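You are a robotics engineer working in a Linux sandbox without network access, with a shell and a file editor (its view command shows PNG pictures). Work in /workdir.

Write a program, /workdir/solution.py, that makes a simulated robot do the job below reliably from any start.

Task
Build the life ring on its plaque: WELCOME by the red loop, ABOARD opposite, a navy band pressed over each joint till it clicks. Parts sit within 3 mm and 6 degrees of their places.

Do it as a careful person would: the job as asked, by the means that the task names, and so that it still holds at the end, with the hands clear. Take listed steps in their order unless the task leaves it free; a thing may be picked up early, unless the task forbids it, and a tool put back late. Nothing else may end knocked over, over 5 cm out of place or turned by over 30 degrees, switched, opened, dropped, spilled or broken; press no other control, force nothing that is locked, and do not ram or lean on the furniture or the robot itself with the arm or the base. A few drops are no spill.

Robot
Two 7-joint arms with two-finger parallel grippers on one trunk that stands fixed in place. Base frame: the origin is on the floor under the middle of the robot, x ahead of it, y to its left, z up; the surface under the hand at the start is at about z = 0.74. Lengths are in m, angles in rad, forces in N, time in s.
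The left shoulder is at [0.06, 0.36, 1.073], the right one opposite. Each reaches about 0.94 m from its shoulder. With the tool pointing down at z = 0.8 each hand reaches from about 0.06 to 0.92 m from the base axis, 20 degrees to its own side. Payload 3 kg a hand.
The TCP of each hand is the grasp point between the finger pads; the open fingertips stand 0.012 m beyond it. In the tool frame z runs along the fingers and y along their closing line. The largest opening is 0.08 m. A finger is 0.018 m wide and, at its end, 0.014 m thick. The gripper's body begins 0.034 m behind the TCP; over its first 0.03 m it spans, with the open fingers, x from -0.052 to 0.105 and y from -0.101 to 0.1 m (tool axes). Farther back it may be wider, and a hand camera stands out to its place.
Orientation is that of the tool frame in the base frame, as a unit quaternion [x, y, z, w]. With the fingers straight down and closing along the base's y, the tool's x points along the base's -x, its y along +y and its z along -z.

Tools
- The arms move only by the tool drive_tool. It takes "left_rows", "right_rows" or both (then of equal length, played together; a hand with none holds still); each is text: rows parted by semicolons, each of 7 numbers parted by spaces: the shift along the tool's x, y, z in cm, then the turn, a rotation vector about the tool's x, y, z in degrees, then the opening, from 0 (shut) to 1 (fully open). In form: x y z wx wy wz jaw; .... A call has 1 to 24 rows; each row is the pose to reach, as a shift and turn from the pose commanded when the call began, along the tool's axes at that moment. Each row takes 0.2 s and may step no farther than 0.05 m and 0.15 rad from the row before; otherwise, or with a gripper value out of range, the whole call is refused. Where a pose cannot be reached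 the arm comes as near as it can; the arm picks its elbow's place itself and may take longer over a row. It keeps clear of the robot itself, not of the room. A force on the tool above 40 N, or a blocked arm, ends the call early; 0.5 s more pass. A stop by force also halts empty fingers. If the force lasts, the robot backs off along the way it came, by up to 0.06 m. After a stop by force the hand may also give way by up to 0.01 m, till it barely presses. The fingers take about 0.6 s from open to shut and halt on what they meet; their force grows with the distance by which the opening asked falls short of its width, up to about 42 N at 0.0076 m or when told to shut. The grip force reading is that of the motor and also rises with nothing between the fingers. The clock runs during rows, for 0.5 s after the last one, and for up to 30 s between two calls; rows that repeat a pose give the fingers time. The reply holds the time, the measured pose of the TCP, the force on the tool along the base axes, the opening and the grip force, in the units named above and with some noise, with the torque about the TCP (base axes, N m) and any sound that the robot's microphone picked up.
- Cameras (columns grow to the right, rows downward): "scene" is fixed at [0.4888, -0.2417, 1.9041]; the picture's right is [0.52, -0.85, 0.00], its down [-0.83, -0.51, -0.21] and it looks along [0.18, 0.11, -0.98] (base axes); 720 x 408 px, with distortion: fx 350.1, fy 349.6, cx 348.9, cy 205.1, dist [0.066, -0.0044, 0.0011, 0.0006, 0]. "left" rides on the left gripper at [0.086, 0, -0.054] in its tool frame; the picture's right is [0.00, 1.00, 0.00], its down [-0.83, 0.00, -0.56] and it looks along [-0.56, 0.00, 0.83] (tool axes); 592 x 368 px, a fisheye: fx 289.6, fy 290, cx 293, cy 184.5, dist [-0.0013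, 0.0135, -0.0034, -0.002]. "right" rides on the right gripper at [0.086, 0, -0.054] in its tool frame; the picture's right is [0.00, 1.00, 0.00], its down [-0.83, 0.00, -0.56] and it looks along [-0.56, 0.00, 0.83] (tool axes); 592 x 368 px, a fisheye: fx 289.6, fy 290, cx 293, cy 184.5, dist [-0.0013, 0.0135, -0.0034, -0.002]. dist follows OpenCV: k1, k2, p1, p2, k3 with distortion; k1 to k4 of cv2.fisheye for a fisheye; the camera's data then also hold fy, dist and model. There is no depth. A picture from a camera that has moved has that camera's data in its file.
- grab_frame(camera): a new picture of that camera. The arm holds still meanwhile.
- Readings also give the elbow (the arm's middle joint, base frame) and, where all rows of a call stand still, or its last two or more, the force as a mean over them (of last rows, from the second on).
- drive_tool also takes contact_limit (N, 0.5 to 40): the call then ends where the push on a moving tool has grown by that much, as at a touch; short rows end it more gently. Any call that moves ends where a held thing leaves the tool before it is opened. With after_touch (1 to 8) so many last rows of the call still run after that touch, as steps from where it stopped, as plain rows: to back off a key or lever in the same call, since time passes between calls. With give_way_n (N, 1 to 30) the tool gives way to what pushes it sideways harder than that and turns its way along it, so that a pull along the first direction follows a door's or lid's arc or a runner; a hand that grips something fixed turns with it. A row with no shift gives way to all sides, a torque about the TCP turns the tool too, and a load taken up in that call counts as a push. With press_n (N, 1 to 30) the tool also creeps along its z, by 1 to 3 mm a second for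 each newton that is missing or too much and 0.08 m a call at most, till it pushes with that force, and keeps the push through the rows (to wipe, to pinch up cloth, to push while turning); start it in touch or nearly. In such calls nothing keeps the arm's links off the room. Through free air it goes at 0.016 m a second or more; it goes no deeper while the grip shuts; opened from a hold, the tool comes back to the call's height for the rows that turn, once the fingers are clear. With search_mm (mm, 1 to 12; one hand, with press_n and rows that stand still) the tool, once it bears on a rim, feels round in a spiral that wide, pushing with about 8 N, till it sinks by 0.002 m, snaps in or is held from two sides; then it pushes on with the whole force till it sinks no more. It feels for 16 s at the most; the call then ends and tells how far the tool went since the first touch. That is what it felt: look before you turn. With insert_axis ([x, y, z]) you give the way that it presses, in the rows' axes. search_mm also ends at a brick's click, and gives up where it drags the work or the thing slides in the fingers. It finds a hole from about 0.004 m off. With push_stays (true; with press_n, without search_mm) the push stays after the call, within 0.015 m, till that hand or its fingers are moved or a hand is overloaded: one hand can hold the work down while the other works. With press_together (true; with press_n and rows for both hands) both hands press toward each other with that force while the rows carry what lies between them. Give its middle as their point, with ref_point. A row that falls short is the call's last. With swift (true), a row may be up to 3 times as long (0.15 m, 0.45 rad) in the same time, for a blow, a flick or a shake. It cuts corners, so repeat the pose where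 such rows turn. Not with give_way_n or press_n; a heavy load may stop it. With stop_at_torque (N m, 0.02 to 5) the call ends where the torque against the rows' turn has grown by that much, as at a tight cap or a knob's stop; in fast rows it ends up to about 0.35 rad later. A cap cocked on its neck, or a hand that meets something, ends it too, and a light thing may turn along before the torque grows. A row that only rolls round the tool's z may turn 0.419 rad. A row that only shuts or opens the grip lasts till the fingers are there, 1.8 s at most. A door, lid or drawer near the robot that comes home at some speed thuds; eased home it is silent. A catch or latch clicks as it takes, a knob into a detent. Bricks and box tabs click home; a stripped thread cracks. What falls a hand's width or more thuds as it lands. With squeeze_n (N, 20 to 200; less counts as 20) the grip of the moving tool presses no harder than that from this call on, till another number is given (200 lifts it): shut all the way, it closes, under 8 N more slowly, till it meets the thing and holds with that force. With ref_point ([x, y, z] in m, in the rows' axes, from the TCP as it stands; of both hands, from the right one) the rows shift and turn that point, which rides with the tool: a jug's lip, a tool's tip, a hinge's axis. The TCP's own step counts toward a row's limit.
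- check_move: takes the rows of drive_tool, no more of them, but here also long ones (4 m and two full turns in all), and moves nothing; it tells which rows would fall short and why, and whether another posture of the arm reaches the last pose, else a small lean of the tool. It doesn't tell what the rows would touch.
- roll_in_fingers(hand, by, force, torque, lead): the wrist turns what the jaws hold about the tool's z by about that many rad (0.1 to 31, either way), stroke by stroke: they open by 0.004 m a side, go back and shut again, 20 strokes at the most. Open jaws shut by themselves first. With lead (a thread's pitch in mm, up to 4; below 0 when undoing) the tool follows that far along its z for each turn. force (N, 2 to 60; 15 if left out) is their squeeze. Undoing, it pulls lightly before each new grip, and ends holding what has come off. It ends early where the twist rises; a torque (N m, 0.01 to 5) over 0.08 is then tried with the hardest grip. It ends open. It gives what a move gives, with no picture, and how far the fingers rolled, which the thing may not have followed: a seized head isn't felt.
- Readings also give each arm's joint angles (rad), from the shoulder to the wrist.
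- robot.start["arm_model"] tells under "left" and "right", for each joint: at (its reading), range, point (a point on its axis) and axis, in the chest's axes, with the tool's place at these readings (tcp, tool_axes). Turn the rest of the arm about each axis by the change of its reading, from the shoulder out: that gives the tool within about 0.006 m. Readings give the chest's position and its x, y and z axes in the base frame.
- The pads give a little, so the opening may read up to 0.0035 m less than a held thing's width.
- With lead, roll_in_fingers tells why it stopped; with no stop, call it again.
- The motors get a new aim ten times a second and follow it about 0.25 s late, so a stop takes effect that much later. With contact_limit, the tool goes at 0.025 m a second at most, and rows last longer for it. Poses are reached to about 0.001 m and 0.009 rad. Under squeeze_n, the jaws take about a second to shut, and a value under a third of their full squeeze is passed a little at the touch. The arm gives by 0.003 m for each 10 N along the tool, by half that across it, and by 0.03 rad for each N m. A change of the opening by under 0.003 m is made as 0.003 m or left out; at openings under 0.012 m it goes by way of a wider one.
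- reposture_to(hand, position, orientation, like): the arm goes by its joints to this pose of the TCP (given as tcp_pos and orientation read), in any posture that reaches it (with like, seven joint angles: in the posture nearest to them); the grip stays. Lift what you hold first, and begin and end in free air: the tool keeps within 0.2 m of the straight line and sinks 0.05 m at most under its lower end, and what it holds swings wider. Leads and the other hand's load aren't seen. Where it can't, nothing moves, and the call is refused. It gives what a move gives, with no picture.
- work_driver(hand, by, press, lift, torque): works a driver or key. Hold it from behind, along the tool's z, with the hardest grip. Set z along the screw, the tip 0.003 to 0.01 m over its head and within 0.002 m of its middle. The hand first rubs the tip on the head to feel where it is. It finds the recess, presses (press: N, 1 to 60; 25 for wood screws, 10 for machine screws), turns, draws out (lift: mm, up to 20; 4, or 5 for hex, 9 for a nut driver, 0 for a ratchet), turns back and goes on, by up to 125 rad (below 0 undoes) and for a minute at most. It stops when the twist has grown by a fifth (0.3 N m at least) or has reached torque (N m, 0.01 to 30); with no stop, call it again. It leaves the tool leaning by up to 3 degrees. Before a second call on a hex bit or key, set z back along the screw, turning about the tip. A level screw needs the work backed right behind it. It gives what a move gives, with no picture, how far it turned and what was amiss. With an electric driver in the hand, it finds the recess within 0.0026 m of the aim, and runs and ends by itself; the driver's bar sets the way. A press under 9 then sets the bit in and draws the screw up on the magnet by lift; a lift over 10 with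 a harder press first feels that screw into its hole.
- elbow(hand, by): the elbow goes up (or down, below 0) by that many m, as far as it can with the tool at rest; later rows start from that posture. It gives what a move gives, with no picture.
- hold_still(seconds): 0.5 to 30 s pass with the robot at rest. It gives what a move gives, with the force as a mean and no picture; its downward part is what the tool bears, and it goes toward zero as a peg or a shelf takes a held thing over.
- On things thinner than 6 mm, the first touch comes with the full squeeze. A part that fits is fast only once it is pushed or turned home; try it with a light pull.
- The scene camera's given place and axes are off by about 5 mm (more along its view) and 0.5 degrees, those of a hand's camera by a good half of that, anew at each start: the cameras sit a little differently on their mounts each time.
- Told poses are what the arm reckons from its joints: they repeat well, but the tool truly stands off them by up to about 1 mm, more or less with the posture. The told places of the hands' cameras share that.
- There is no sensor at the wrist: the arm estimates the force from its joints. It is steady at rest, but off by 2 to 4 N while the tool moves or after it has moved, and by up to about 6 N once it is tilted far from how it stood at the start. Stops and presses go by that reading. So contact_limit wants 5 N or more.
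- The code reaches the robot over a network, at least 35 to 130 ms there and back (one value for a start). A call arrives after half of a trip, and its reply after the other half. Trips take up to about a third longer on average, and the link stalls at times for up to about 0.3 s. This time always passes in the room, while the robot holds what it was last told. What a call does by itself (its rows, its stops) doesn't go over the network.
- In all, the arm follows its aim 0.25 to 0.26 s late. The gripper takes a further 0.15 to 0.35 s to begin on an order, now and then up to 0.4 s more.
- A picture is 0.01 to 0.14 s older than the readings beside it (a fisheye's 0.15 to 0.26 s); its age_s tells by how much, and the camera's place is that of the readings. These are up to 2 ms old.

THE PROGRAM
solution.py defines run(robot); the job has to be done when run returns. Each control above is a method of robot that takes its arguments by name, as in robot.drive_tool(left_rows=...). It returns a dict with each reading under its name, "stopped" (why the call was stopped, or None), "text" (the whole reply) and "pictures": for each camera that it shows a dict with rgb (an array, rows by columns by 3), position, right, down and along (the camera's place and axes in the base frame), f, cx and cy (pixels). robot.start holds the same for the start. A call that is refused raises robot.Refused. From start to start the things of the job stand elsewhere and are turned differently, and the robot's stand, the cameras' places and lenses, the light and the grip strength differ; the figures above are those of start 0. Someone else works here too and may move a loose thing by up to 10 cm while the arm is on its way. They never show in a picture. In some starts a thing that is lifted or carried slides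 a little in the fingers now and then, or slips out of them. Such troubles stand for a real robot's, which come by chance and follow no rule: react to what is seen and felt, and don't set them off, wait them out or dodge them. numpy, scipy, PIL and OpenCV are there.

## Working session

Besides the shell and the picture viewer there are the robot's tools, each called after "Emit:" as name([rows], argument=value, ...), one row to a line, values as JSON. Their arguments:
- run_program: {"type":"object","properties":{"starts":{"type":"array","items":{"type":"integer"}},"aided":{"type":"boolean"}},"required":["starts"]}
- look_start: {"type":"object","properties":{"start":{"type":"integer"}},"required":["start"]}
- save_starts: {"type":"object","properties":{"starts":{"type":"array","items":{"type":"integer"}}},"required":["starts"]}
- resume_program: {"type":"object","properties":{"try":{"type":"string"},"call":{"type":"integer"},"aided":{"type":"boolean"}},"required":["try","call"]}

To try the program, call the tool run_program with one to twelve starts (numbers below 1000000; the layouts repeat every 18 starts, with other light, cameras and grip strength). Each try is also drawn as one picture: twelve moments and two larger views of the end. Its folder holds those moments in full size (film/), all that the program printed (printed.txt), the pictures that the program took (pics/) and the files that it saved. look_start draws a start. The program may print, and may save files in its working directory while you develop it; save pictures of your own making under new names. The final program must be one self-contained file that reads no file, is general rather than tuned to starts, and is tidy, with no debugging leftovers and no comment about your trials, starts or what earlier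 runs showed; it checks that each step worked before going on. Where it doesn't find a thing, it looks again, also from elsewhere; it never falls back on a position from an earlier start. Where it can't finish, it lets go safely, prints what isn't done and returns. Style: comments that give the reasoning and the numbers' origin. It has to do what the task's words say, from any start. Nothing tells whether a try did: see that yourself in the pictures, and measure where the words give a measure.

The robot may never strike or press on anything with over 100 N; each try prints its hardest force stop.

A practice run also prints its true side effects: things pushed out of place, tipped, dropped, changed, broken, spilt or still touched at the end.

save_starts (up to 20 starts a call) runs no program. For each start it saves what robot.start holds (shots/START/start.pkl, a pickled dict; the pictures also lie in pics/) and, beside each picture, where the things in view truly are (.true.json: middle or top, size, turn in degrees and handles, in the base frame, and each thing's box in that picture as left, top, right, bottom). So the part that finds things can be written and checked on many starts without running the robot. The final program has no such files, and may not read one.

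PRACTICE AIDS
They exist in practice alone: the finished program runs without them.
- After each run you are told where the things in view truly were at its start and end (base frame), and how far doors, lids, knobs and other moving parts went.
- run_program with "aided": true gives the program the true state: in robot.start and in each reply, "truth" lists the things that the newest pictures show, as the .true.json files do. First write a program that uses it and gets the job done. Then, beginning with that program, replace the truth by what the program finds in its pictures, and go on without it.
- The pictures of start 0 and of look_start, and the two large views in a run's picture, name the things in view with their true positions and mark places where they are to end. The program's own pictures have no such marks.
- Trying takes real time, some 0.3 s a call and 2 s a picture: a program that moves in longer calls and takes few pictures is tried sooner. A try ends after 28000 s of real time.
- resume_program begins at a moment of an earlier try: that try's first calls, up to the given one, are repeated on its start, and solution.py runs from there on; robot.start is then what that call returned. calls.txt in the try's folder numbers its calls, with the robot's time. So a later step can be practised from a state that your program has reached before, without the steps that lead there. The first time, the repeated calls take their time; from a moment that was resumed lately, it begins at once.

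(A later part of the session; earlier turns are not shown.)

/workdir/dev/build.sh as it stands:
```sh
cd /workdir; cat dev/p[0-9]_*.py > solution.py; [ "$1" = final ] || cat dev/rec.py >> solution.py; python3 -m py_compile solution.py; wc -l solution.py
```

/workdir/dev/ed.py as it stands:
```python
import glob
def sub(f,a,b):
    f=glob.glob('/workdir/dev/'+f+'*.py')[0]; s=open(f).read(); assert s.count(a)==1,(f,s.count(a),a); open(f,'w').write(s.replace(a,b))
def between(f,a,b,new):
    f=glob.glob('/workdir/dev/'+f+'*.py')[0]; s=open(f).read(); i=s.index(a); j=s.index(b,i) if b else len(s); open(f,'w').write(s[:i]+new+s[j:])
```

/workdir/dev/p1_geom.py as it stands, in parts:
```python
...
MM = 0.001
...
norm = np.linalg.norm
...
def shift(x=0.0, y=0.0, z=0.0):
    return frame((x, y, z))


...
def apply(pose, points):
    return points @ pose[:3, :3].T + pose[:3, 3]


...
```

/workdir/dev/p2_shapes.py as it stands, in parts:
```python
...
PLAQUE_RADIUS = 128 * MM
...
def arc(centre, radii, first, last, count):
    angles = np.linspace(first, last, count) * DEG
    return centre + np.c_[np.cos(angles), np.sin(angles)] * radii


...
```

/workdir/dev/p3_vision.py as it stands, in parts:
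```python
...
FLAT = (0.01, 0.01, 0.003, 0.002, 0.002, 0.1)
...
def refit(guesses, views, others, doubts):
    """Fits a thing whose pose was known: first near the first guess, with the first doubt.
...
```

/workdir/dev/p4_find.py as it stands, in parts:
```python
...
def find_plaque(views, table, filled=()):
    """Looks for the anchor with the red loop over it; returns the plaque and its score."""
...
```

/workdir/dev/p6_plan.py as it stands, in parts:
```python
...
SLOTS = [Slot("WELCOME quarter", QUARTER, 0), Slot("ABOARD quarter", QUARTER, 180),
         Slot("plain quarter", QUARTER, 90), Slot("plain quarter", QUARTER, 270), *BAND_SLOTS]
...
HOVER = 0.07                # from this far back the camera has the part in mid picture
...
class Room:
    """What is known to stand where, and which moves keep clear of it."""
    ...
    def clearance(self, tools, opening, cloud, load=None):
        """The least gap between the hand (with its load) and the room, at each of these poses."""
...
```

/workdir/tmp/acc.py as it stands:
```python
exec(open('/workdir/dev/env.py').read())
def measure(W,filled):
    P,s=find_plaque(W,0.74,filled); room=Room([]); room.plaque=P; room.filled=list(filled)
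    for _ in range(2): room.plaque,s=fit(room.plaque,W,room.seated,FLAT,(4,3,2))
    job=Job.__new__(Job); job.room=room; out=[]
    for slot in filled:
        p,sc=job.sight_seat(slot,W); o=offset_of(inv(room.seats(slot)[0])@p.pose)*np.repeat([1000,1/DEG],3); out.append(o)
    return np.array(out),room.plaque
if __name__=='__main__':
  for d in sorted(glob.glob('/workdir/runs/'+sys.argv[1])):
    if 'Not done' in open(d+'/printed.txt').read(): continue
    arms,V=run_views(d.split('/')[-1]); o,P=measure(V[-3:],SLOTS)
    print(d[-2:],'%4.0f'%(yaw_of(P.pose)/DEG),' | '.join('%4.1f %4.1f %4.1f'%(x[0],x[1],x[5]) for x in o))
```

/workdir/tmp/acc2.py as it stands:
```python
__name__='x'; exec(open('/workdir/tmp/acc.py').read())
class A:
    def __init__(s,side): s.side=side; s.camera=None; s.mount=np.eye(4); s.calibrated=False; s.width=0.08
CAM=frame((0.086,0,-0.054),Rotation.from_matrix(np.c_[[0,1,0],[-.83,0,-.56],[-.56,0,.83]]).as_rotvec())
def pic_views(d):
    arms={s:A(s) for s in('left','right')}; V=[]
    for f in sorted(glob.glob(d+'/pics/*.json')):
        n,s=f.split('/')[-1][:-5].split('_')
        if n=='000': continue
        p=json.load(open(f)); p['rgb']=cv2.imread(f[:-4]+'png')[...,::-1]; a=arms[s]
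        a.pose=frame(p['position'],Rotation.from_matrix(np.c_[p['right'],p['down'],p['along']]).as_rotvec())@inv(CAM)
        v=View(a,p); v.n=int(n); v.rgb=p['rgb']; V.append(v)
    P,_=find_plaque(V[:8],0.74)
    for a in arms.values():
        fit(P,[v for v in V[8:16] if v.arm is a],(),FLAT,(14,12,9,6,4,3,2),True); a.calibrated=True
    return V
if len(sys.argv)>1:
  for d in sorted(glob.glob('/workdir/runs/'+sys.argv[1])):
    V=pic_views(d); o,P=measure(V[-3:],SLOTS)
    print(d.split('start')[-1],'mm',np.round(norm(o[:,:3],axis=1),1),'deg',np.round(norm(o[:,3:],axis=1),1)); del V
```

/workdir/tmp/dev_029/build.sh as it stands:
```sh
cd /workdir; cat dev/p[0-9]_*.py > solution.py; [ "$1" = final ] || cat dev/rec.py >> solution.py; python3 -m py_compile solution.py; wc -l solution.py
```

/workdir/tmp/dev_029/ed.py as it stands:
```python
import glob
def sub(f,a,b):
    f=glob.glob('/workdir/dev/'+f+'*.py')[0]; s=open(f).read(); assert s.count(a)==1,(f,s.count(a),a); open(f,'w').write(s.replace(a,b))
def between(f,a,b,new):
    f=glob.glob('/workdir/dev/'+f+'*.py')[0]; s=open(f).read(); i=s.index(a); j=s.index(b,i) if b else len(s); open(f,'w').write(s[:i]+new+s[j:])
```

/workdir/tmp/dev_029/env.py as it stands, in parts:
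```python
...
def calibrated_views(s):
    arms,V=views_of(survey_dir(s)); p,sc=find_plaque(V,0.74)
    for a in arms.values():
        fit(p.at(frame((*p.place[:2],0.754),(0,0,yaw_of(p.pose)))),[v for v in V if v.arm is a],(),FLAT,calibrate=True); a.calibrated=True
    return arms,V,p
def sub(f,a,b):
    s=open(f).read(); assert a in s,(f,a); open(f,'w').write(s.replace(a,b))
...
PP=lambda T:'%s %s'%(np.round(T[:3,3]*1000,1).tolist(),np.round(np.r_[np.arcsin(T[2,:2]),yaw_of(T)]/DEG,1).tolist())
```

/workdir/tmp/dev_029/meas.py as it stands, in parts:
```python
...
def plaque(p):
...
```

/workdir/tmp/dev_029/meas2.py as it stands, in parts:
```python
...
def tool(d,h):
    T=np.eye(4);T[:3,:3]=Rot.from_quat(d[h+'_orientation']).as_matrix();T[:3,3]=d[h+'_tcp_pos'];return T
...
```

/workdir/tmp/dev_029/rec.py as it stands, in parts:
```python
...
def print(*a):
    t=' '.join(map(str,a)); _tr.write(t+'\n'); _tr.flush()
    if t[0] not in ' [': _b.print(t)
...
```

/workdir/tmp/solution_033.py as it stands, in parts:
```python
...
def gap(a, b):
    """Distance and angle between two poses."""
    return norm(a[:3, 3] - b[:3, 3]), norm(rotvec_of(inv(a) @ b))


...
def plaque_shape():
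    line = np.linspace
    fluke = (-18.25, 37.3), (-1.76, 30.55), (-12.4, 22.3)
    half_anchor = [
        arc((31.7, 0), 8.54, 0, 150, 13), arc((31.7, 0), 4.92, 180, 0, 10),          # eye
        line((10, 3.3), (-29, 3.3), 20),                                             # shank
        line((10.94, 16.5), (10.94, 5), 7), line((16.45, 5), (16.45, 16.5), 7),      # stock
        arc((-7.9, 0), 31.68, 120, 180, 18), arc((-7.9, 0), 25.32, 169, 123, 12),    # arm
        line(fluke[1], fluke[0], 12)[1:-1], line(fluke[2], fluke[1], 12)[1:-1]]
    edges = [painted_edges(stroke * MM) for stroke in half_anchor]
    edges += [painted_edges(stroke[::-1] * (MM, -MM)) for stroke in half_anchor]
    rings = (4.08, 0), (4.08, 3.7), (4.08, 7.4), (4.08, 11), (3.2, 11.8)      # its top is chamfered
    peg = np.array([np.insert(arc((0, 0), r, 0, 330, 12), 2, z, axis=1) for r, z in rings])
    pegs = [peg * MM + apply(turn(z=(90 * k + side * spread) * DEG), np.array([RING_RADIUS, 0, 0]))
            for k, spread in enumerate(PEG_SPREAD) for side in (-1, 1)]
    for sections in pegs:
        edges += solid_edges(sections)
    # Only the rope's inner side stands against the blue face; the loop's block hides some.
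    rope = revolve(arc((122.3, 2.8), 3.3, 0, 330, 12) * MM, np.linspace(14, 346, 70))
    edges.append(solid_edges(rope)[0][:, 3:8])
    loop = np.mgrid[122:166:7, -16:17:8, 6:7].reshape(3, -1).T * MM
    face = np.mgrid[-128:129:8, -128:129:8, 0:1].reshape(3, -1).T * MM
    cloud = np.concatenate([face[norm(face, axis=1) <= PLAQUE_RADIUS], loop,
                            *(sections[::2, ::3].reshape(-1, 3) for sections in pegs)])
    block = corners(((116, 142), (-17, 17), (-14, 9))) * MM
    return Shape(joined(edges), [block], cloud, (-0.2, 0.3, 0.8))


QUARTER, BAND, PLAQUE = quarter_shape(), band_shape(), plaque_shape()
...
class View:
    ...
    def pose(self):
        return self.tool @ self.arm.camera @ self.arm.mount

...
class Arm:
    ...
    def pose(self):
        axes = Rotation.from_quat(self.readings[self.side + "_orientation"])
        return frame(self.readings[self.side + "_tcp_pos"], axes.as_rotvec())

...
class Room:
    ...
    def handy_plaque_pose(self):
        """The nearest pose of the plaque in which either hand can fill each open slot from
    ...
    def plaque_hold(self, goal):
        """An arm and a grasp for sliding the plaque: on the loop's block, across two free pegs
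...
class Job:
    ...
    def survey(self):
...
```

Emit:
run_program(starts=[102,103,104,105,106,107])

```text
start 102: the program ran to its end; ended at 478 s after 321 calls; force stops 0; side effects: none; picture: runs/034_start102/film.png
truly, at the start (base frame, m): round plaque middle [0.691, 0.043, 0.753], turned -87.0 degrees; welcome ring quarter middle [0.826, 0.495, 0.763], turned 173.0 degrees; aboard ring quarter middle [0.709, 0.428, 0.763], turned 171.0 degrees; plain ring quarter middle [0.789, -0.405, 0.763], turned 46.0 degrees; plain ring quarter middle [0.629, -0.331, 0.763], turned 62.0 degrees; navy band middle [0.765, 0.251, 0.761], turned 63.0 degrees; navy band middle [0.635, 0.325, 0.765], turned 17.0 degrees; navy band middle [0.822, -0.146, 0.765], turned -167.0 degrees; navy band middle [0.603, -0.162, 0.761], turned -34.0 degrees; life ring parts board middle [0.715, -0.275, 0.744], turned -90.0 degrees; life ring parts board middle [0.7, 0.414, 0.744], turned -104.0 degrees
truly, at the end (base frame, m): round plaque middle [0.685, 0.042, 0.753], turned -86.0 degrees; welcome ring quarter middle [0.745, 0.046, 0.768], turned -86.0 degrees; aboard ring quarter middle [0.59, 0.035, 0.768], turned 94.0 degrees; plain ring quarter middle [0.661, 0.118, 0.768], turned 5.0 degrees; plain ring quarter middle [0.672, -0.038, 0.768], turned -177.0 degrees; navy band middle [0.601, 0.098, 0.77], turned -86.0 degrees; navy band middle [0.724, 0.107, 0.77], turned 5.0 degrees; navy band middle [0.732, -0.017, 0.77], turned 94.0 degrees; navy band middle [0.609, -0.025, 0.77], turned -175.0 degrees; shredded paper tuft middle [0.428, -0.716, 0.983], turned -60.0 degrees; life ring parts board middle [0.7, 0.414, 0.744], turned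 -104.0 degrees; life ring parts board middle [0.715, -0.275, 0.744], turned -90.0 degrees; left small pail handle middle [0.447, -0.758, 0.929], turned to -0.0 degrees (shut 0.0, open 266.0)
truly, parts that move: left small pail handle turns from 0 (shut) to 266 (open) degrees: -0 at the start, -0 to -0 on the way, -0 at the end
The life ring is built: all parts were seen in their places, and the bands clicked.

start 103: the program ran to its end; ended at 553 s after 359 calls; force stops 0; side effects: none; picture: runs/034_start103/film.png
truly, at the start (base frame, m): round plaque middle [0.743, 0.056, 0.753], turned -95.0 degrees; welcome ring quarter middle [0.88, 0.55, 0.763], turned -68.0 degrees; aboard ring quarter middle [0.715, 0.477, 0.763], turned -32.0 degrees; plain ring quarter middle [0.881, -0.348, 0.763], turned -124.0 degrees; plain ring quarter middle [0.686, -0.435, 0.763], turned 72.0 degrees; navy band middle [0.818, 0.264, 0.765], turned -22.0 degrees; navy band middle [0.653, 0.362, 0.761], turned -28.0 degrees; navy band middle [0.805, -0.22, 0.765], turned -12.0 degrees; navy band middle [0.692, -0.151, 0.765], turned -1.0 degrees; shredded paper tuft middle [0.478, -0.716, 0.983], turned -60.0 degrees; shredded paper tuft middle [0.399, -0.761, 0.983], turned -60.0 degrees; small lavender pinwheel middle [0.461, -0.779, 1.032], turned -60.0 degrees; left small pail handle middle [0.497, -0.758, 0.929], turned to -0.0 degrees (shut 0.0, open 266.0); small tin pail middle [0.462, -0.778, 0.925], turned -60.0 degrees; shredded paper tuft middle [0.524, -0.795, 0.983], turned -60.0 degrees; shredded paper tuft middle [0.445, -0.84, 0.983], turned -60.0 degrees
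truly, at the end (base frame, m): round plaque middle [0.739, 0.055, 0.753], turned -86.0 degrees; welcome ring quarter middle [0.799, 0.058, 0.768], turned -86.0 degrees; aboard ring quarter middle [0.643, 0.05, 0.768], turned 94.0 degrees; plain ring quarter middle [0.715, 0.132, 0.768], turned 4.0 degrees; plain ring quarter middle [0.725, -0.025, 0.768], turned -177.0 degrees; navy band middle [0.655, 0.112, 0.77], turned -86.0 degrees; navy band middle [0.778, 0.119, 0.77], turned 4.0 degrees; navy band middle [0.663, -0.011, 0.77], turned -177.0 degrees; navy band middle [0.786, -0.004, 0.77], turned 94.0 degrees; shredded paper tuft middle [0.478, -0.716, 0.983], turned -60.0 degrees; left small pail handle middle [0.497, -0.758, 0.929], turned to -0.0 degrees (shut 0.0, open 266.0)
truly, parts that move: left small pail handle turns from 0 (shut) to 266 (open) degrees: -0 at the start, -0 to -0 on the way, -0 at the end
The life ring is built: all parts were seen in their places, and the bands clicked.

start 104: the program ran to its end; ended at 767 s after 447 calls; force stops 0; side effects: none; picture: runs/034_start104/film.png
truly, at the start (base frame, m): round plaque middle [0.666, -0.049, 0.753], turned -90.0 degrees; welcome ring quarter middle [0.754, 0.441, 0.763], turned 86.0 degrees; aboard ring quarter middle [0.61, 0.46, 0.763], turned -15.0 degrees; plain ring quarter middle [0.764, -0.463, 0.763], turned -107.0 degrees; plain ring quarter middle [0.607, -0.401, 0.763], turned -37.0 degrees; navy band middle [0.763, 0.24, 0.765], turned -86.0 degrees; navy band middle [0.558, 0.156, 0.761], turned 137.0 degrees; navy band middle [0.793, -0.308, 0.765], turned 143.0 degrees; navy band middle [0.637, -0.232, 0.765], turned 106.0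 degrees; life ring parts board middle [0.672, 0.31, 0.744], turned -90.0 degrees; life ring parts board middle [0.682, -0.387, 0.744], turned -98.0 degrees
truly, at the end (base frame, m): round plaque middle [0.662, -0.055, 0.753], turned -96.0 degrees; welcome ring quarter middle [0.722, -0.061, 0.768], turned -96.0 degrees; aboard ring quarter middle [0.567, -0.043, 0.768], turned 84.0 degrees; plain ring quarter middle [0.652, 0.026, 0.768], turned -6.0 degrees; plain ring quarter middle [0.635, -0.131, 0.768], turned 172.0 degrees; navy band middle [0.712, 0.003, 0.77], turned 174.0 degrees; navy band middle [0.59, 0.017, 0.77], turned 84.0 degrees; navy band middle [0.576, -0.106, 0.77], turned -7.0 degrees; navy band middle [0.698, -0.121, 0.77], turned 84.0 degrees; life ring parts board middle [0.672, 0.31, 0.744], turned -90.0 degrees; life ring parts board middle [0.682, -0.387, 0.744], turned -98.0 degrees
Looking again: no loose band was found.
Looking again: the hand met something on its way to the band.
Looking again: the hand met something on its way to the band.
The life ring is built: all parts were seen in their places, and the bands clicked.

start 105: the program ran to its end; ended at 557 s after 335 calls; force stops 0; side effects: none; picture: runs/034_start105/film.png
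truly, at the start (base frame, m): round plaque middle [0.733, 0.052, 0.753], turned -96.0 degrees; welcome ring quarter middle [0.822, 0.504, 0.763], turned -1.0 degrees; aboard ring quarter middle [0.652, 0.5, 0.763], turned 115.0 degrees; plain ring quarter middle [0.904, -0.327, 0.763], turned -174.0 degrees; plain ring quarter middle [0.75, -0.325, 0.763], turned -93.0 degrees; navy band middle [0.83, 0.305, 0.765], turned -38.0 degrees; navy band middle [0.695, 0.277, 0.765], turned 99.0 degrees; navy band middle [0.841, -0.171, 0.765], turned -114.0 degrees; navy band middle [0.711, -0.171, 0.765], turned -55.0 degrees; life ring parts board middle [0.803, -0.268, 0.744], turned -93.0 degrees; life ring parts board middle [0.726, 0.409, 0.744], turned -70.0 degrees
truly, at the end (base frame, m): round plaque middle [0.647, 0.041, 0.753], turned -97.0 degrees; welcome ring quarter middle [0.706, 0.033, 0.768], turned -97.0 degrees; aboard ring quarter middle [0.552, 0.053, 0.768], turned 83.0 degrees; plain ring quarter middle [0.638, 0.121, 0.768], turned -7.0 degrees; plain ring quarter middle [0.618, -0.035, 0.768], turned 172.0 degrees; navy band middle [0.576, 0.113, 0.77], turned -98.0 degrees; navy band middle [0.697, 0.097, 0.77], turned -8.0 degrees; navy band middle [0.559, -0.01, 0.77], turned 172.0 degrees; navy band middle [0.681, -0.026, 0.77], turned -98.0 degrees; shredded paper tuft middle [0.478, -0.716, 0.983], turned -60.0 degrees; life ring parts board middle [0.726, 0.409, 0.744], turned -70.0 degrees; left small pail handle middle [0.497, -0.758, 0.929], turned to -0.0 degrees (shut 0.0, open 266.0)
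truly, parts that move: left small pail handle turns from 0 (shut) to 266 (open) degrees: -0 at the start, -0 to -0 on the way, -0 at the end
Looking again: the plaque is not where it was seen.
The life ring is built: all parts were seen in their places, and the bands clicked.

start 106: the program ran to its end; ended at 769 s after 480 calls; force stops 0; side effects: none; picture: runs/034_start106/film.png
truly, at the start (base frame, m): round plaque middle [0.663, -0.033, 0.753], turned 85.0 degrees; welcome ring quarter middle [0.814, 0.41, 0.763], turned -165.0 degrees; aboard ring quarter middle [0.634, 0.424, 0.763], turned 177.0 degrees; plain ring quarter middle [0.674, -0.348, 0.763], turned -179.0 degrees; plain ring quarter middle [0.604, -0.466, 0.763], turned 3.0 degrees; navy band middle [0.833, 0.256, 0.765], turned 97.0 degrees; navy band middle [0.695, 0.234, 0.765], turned -48.0 degrees; navy band middle [0.841, -0.294, 0.765], turned -99.0 degrees; navy band middle [0.62, -0.258, 0.765], turned -155.0 degrees; life ring parts board middle [0.718, 0.336, 0.744], turned -82.0 degrees; life ring parts board middle [0.726, -0.361, 0.744], turned -90.0 degrees
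truly, at the end (base frame, m): round plaque middle [0.659, -0.031, 0.753], turned 84.0 degrees; welcome ring quarter middle [0.598, -0.024, 0.768], turned 84.0 degrees; aboard ring quarter middle [0.754, -0.041, 0.768], turned -96.0 degrees; plain ring quarter middle [0.685, 0.046, 0.768], turned -6.0 degrees; plain ring quarter middle [0.668, -0.111, 0.768], turned 174.0 degrees; navy band middle [0.622, 0.035, 0.77], turned 84.0 degrees; navy band middle [0.745, 0.023, 0.77], turned -7.0 degrees; navy band middle [0.609, -0.088, 0.77], turned -6.0 degrees; navy band middle [0.732, -0.1, 0.77], turned -97.0 degrees; life ring parts board middle [0.718, 0.336, 0.744], turned -82.0 degrees; life ring parts board middle [0.726, -0.361, 0.744], turned -90.0 degrees
Looking again: something slipped from the right hand.
Looking again: something slipped from the right hand.
Looking again: the band is not where it was seen.
The life ring is built: all parts were seen in their places, and the bands clicked.

start 107: the program ran to its end; ended at 699 s after 433 calls; force stops 0; side effects: none; picture: runs/034_start107/film.png
truly, at the start (base frame, m): round plaque middle [0.746, -0.06, 0.753], turned -88.0 degrees; welcome ring quarter middle [0.865, 0.424, 0.762], turned -136.0 degrees; aboard ring quarter middle [0.683, 0.393, 0.763], turned 56.0 degrees; plain ring quarter middle [0.864, -0.494, 0.763], turned -156.0 degrees; plain ring quarter middle [0.686, -0.503, 0.763], turned -96.0 degrees; navy band middle [0.83, 0.178, 0.761], turned -84.0 degrees; navy band middle [0.638, 0.184, 0.753], turned -80.0 degrees; navy band middle [0.892, -0.267, 0.765], turned -52.0 degrees; navy band middle [0.704, -0.268, 0.761], turned -56.0 degrees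; life ring parts board middle [0.752, 0.325, 0.744], turned -80.0 degrees; life ring parts board middle [0.795, -0.375, 0.744], turned -96.0 degrees
truly, at the end (base frame, m): round plaque middle [0.741, -0.058, 0.753], turned -92.0 degrees; welcome ring quarter middle [0.801, -0.06, 0.768], turned -92.0 degrees; aboard ring quarter middle [0.646, -0.055, 0.768], turned 88.0 degrees; plain ring quarter middle [0.725, 0.021, 0.768], turned -2.0 degrees; plain ring quarter middle [0.72, -0.136, 0.768], turned 177.0 degrees; navy band middle [0.787, 0.002, 0.77], turned 180.0 degrees; navy band middle [0.664, 0.006, 0.77], turned -92.0 degrees; navy band middle [0.659, -0.116, 0.77], turned -2.0 degrees; navy band middle [0.782, -0.121, 0.77], turned 87.0 degrees; life ring parts board middle [0.752, 0.325, 0.744], turned -80.0 degrees
Looking again: something slipped from the left hand.
The life ring is built: all parts were seen in their places, and the bands clicked.
```

```bash
cd /workdir; cat > tmp/v6.py <<'E'
exec(open('/workdir/tmp/acc2.py').read())
for d in sorted(glob.glob('/workdir/runs/034_*')):
    V=pic_views(d); o,P=measure(V[-3:],SLOTS)
    print(d[-3:],PP(P.pose),'max mm %.1f deg %.1f'%(norm(o[:,:3],axis=1).max(),norm(o[:,3:],axis=1).max()))
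    if d.endswith('105'):
        P,_=find_plaque(V[:8],0.74); print(' first',PP(P.pose))
        print([(v.n,np.round(v.tool[:3,3],2).tolist()) for v in V[16:34]])
    if d.endswith('104'):
        print(' '.join('%d%s%s'%(v.n,v.arm.side[0],np.round(v.tool[:3,3]*100).astype(int).tolist()) for v in V if v.n>300 and v.tool[2,3]<0.95))
E
python3 tmp/v6.py
```

```text
102 [666.7, 41.0, 754.8] [0.1, 0.0, 4.2] max mm 1.4 deg 1.1
103 [721.5, 54.5, 754.4] [0.1, 0.0, 3.5] max mm 1.7 deg 0.8
104 [644.9, -52.4, 754.9] [0.1, 0.0, -6.7] max mm 1.6 deg 0.8
307r[54, -9, 84] 338l[50, 8, 86] 341l[50, 8, 86] 346r[61, -12, 84] 354r[61, -14, 85] 359l[51, 9, 83] 361l[51, 9, 80] 396l[50, 8, 83] 398l[50, 8, 80] 431l[51, 7, 86] 434l[51, 7, 86] 438l[50, 8, 83] 440l[50, 8, 80] 444l[50, 8, 82] 447l[56, 1, 82] 450l[56, 1, 79] 457l[56, 1, 84] 462l[61, -6, 91] 465l[61, -6, 91] 468l[61, -6, 91] 473r[53, -5, 84] 481r[56, -4, 85] 485r[64, -5, 91] 488r[64, -5, 91] 491r[64, -5, 91]
105 [628.7, 43.8, 755.6] [0.0, 0.1, -7.3] max mm 1.7 deg 1.3
 first [714.6, 52.7, 754.7] [-0.0, 0.0, -6.7]
[(67, [0.63, 0.06, 0.84]), (69, [0.63, 0.06, 0.81]), (76, [0.56, 0.1, 1.0]), (79, [0.66, 0.24, 1.0]), (83, [0.66, 0.34, 1.0]), (86, [0.42, 0.33, 1.03]), (90, [0.56, -0.1, 1.0]), (93, [0.66, -0.24, 1.0]), (97, [0.66, -0.34, 1.0]), (100, [0.42, -0.33, 1.03]), (105, [0.55, 0.05, 0.84]), (107, [0.55, 0.06, 0.81]), (114, [0.51, 0.06, 0.84]), (119, [0.81, 0.51, 0.84]), (121, [0.82, 0.52, 0.8]), (126, [0.82, 0.51, 0.83]), (132, [0.68, 0.04, 0.82]), (135, [0.68, 0.04, 0.79])]
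106 [677.1, -32.0, 752.4] [-0.0, -0.0, 174.1] max mm 1.3 deg 1.3
107 [724.5, -57.7, 753.5] [0.1, 0.1, -1.9] max mm 1.4 deg 1.4
```

```bash
cd /workdir && python3 - <<'E'
import cv2,numpy as np,glob
g=lambda s,n:cv2.imread(glob.glob('runs/034_start%d/pics/%03d_*.png'%(s,n))[0])[::-1,::-1]
ims=[g(104,n) for n in (359,361,398,440)]+[g(105,67),g(105,69)]
cv2.imwrite('tmp/a.png',np.vstack([np.hstack(ims[i:i+2]) for i in (0,2,4)]))
E
```

```text
(no output)
```

View /workdir/tmp/a.png

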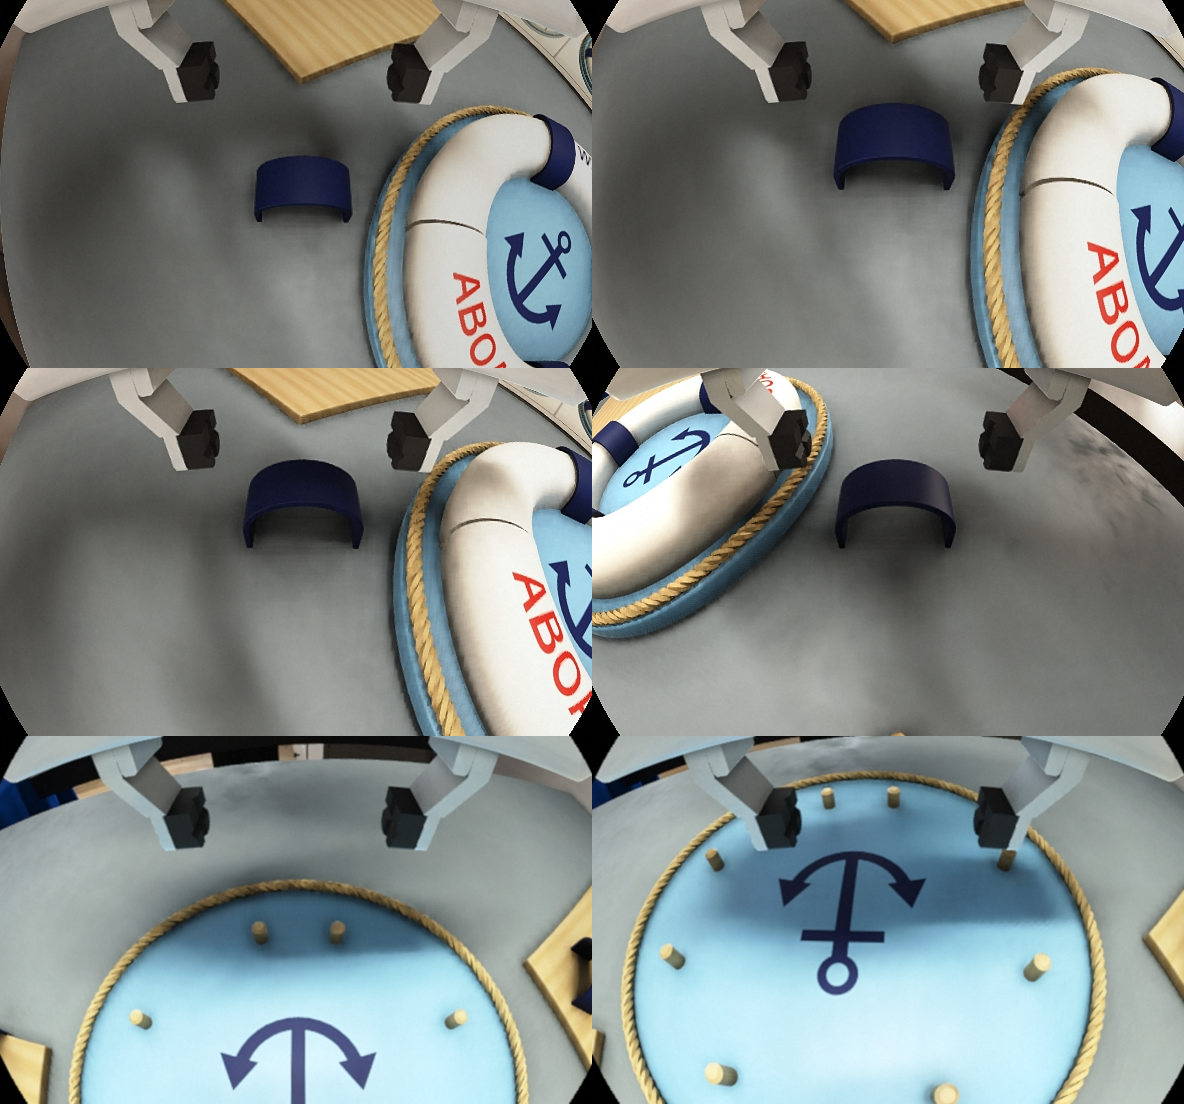

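```bash
cd /workdir && cat > tmp/v7.py <<'E'
exec(open('/workdir/tmp/acc2.py').read())
V=pic_views('/workdir/runs/034_start104'); D={v.n:v for v in V}
rim=np.insert(arc((0,0),PLAQUE_RADIUS,0,358,180),2,0,axis=1); room=Room([])
for n,sv in ((361,(307,359)),(398,(361,396)),(440,(398,438))):
    P,s=find_plaque([v for v in V if sv[0]<v.n<sv[1]],0.74,SLOTS[:4])
    room.plaque=P; room.filled=SLOTS[:4]; P,s=refit([P],[D[sv[1]]],room.seated,[FLAT])
    tool=D[n].tool@shift(z=HOVER/2)
    print(n,PP(P.pose),round(s,2),'gap to model %.1f mm, to the true rim %.1f mm'%tuple(room.clearance([tool],0.068,c)[0]/MM for c in (P.cloud,apply(P.pose,rim))))
E
python3 tmp/v7.py; cat tmp/t7.py tmp/par.sh
```

```text
361 [612.3, -36.9, 755.2] [0.0, 0.0, -10.8] 0.13 gap to model 0.0 mm, to the true rim 0.0 mm
398 [612.7, -57.1, 755.5] [-0.0, 0.0, -4.7] 0.99 gap to model 1.5 mm, to the true rim 0.0 mm
440 [614.6, -58.1, 754.7] [-0.0, 0.0, -5.0] 0.98 gap to model 3.5 mm, to the true rim 0.5 mm
# dry run of planner on surveyed layouts
exec(open('/workdir/dev/env.py').read())
cv2.setNumThreads(1)
def put(arm,T,q):
    rd=arm.readings; rd[arm.side+'_tcp_pos']=T[:3,3]; rd[arm.side+'_orientation']=Rotation.from_matrix(T[:3,:3]).as_quat(); rd[arm.side+'_joint angles']=q
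    o=[a for a in job.arms if a is not arm][0]
    P=lambda a:np.r_[a.model.bodies(a.joints)[1][0],a.pose[None,:3,3]]
    job.mind=min(job.mind,cKDTree(P(o)).query(P(arm))[0].min())
    return True
def slide(arm,T,**k):
    q,ok=arm.model.solve([T],arm.joints[2])
    if not ok[0]: out.append('!reach')
    return put(arm,T,q[0])
def set_jaw(arm,o): arm.jaw=o; arm.readings[arm.side+'_width']=o or 0.048
def swing_to(arm,T,q): job.n+=1; return put(arm,T,q)
Arm.swing_to=swing_to; Arm.slide=slide; Arm.set_jaw=set_jaw; Arm.wait=Arm.look=lambda *a:None
Job.sight=Job.sight_load=Job.press=Job.check_seat=lambda *a:True
_th=Job.take_hold
def th(self,arm,t,g):
    out.append('%s:%s(%.1f)'%(arm.side[0],t.name[:2] if t.name!='plaque' else 'PLQ%s'%np.round(self.drawn*100),g.cost)); return _th(self,arm,t,g)
Job.take_hold=th
for s in map(int,sys.argv[1:]):
    arms,V,p=calibrated_views(s); job=Job.__new__(Job); job.arms=list(arms.values()); job.room=Room(job.arms); job.drawn=np.zeros(2); job.overlook=lambda:V; job.n=0; job.mind=9
    out=[]; t0=time.time()
    try: job.build()
    except Setback as e: out.append('SETBACK %s; loose %s'%(e,[t.name[:2] for t in job.room.loose]))
    print(s,np.round(job.room.near_corner,2),' '.join(out),'swings',job.n,'armgap %.2f'%job.mind,'%.0fs'%(time.time()-t0),flush=True)
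export OMP_NUM_THREADS=1 OPENBLAS_NUM_THREADS=1; python3 $1 0 1 2 3 4 5 6 7 8 > /workdir/tmp/o1 2>&1 & python3 $1 9 10 11 12 13 14 15 16 17 >/workdir/tmp/o2 2>&1; wait; cat /workdir/tmp/o1 /workdir/tmp/o2
```

```bash
cd /workdir && cat > tmp/e.py <<'E'
exec(open('/workdir/dev/ed.py').read())
sub('p2','''    cloud = np.concatenate([face[norm(face, axis=1) <= PLAQUE_RADIUS], loop,
''','''    rim = np.insert(arc((0, 0), PLAQUE_RADIUS, 0, 357, 120), 2, 0, axis=1)
    cloud = np.concatenate([face[norm(face, axis=1) <= PLAQUE_RADIUS], rim, loop,
''')
E
python3 tmp/e.py
cat > tmp/v8.py <<'E'
exec(open('/workdir/dev/env.py').read())
cv2.setNumThreads(1)
new=PLAQUE.cloud; r=norm(new[:,:2],axis=1); old=new[~((abs(r-PLAQUE_RADIUS)<1e-7)&(new[:,2]==0)&(abs(new[:,:2]).min(axis=1)>1e-6))]
for s in map(int,sys.argv[1:]):
    arms,V,p=calibrated_views(s); job=Job.__new__(Job); job.arms=list(arms.values()); room=job.room=Room(job.arms); job.overlook=lambda:list(V); job.look_at=lambda *a,**k:[]
    job.survey(); p0=room.plaque.pose; res=[]
    for c in (old,new):
        PLAQUE.cloud=c; room.plaque.pose=p0; g=room.handy_plaque_pose(); o=[np.round((g-p0)[:2,3]*100).astype(int).tolist()]
        def hold(goal):
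            goal=between(room.plaque.pose,goal,int(gap(room.plaque.pose,goal)[0]/0.061)+2)[1]; h=room.plaque_hold(goal)
            return h and (h[0].side[0],np.round(h[1].pose[:2,3]*100).astype(int).tolist(),round(h[1].cost,1))
        if g is not p0:
            o.append(hold(g)); room.plaque.pose=g; room.filled=list(SLOTS); L,room.loose=room.loose,[]; o.append(hold(p0)); room.filled=[]; room.loose=L
        res.append(o)
    print(s,len(room.loose),res[0],'same' if res[0]==res[1] else res[1],flush=True)
E
sh tmp/par.sh tmp/v8.py
```

```text
0 8 [[-12, 2], ('r', [14, 0], 0.0), ('r', [14, 0], 0.0)] same
1 8 [[-14, 2], ('r', [-9, 0], 0.0), ('r', [-9, 0], 0.0)] same
2 8 [[-2, 0], ('l', [-9, 0], 0.0), ('l', [-9, 0], 0.0)] same
3 8 [[-6, 2], ('r', [14, 0], 0.0), ('r', [14, 0], 0.0)] same
4 8 [[-12, 2], ('r', [-9, 0], 0.0), ('r', [-9, 0], 0.0)] same
5 8 [[-4, -2], ('l', [-9, 0], 0.0), ('l', [-9, 0], 0.0)] same
6 7 [[-8, -2], ('l', [-9, 0], 0.0), ('r', [-9, 0], 0.0)] same
7 8 [[-6, 0], ('l', [-9, 0], 0.0), ('l', [-9, 0], 0.0)] same
8 8 [[0, 0]] same
9 8 [[-14, 0], ('l', [14, 0], 0.0), ('l', [14, 0], 0.0)] same
10 8 [[-8, 0], ('r', [14, 0], 0.0), ('r', [14, 0], 0.0)] same
11 8 [[-2, -2], ('l', [14, 0], 0.0), ('l', [14, 0], 0.0)] same
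12 8 [[-8, 0], ('l', [-9, 0], 0.0), ('l', [-9, 0], 0.0)] same
13 8 [[-12, -4], ('l', [-9, 0], 0.0), ('l', [-9, 0], 0.0)] same
14 8 [[-4, 2], ('r', [-9, 0], 0.0), ('r', [-9, 0], 0.0)] same
15 8 [[-10, -4], ('l', [-9, 0], 0.0), ('l', [-9, 0], 0.0)] [[-12, -2], ('l', [-9, 0], 0.0), ('l', [-9, 0], 0.0)]
16 8 [[-6, 4], ('r', [14, 0], 0.0), ('r', [14, 0], 0.0)] same
17 8 [[-10, 6], ('r', [-9, 0], 0.0), ('r', [-9, 0], 0.0)] same
```

```bash
cd /workdir && sh dev/build.sh final && cp solution.py tmp/solution_035.py && diff tmp/solution_033.py solution.py
```

```text
1927 solution.py
236c236,237
<     cloud = np.concatenate([face[norm(face, axis=1) <= PLAQUE_RADIUS], loop,
---
>     rim = np.insert(arc((0, 0), PLAQUE_RADIUS, 0, 357, 120), 2, 0, axis=1)
>     cloud = np.concatenate([face[norm(face, axis=1) <= PLAQUE_RADIUS], rim, loop,
```

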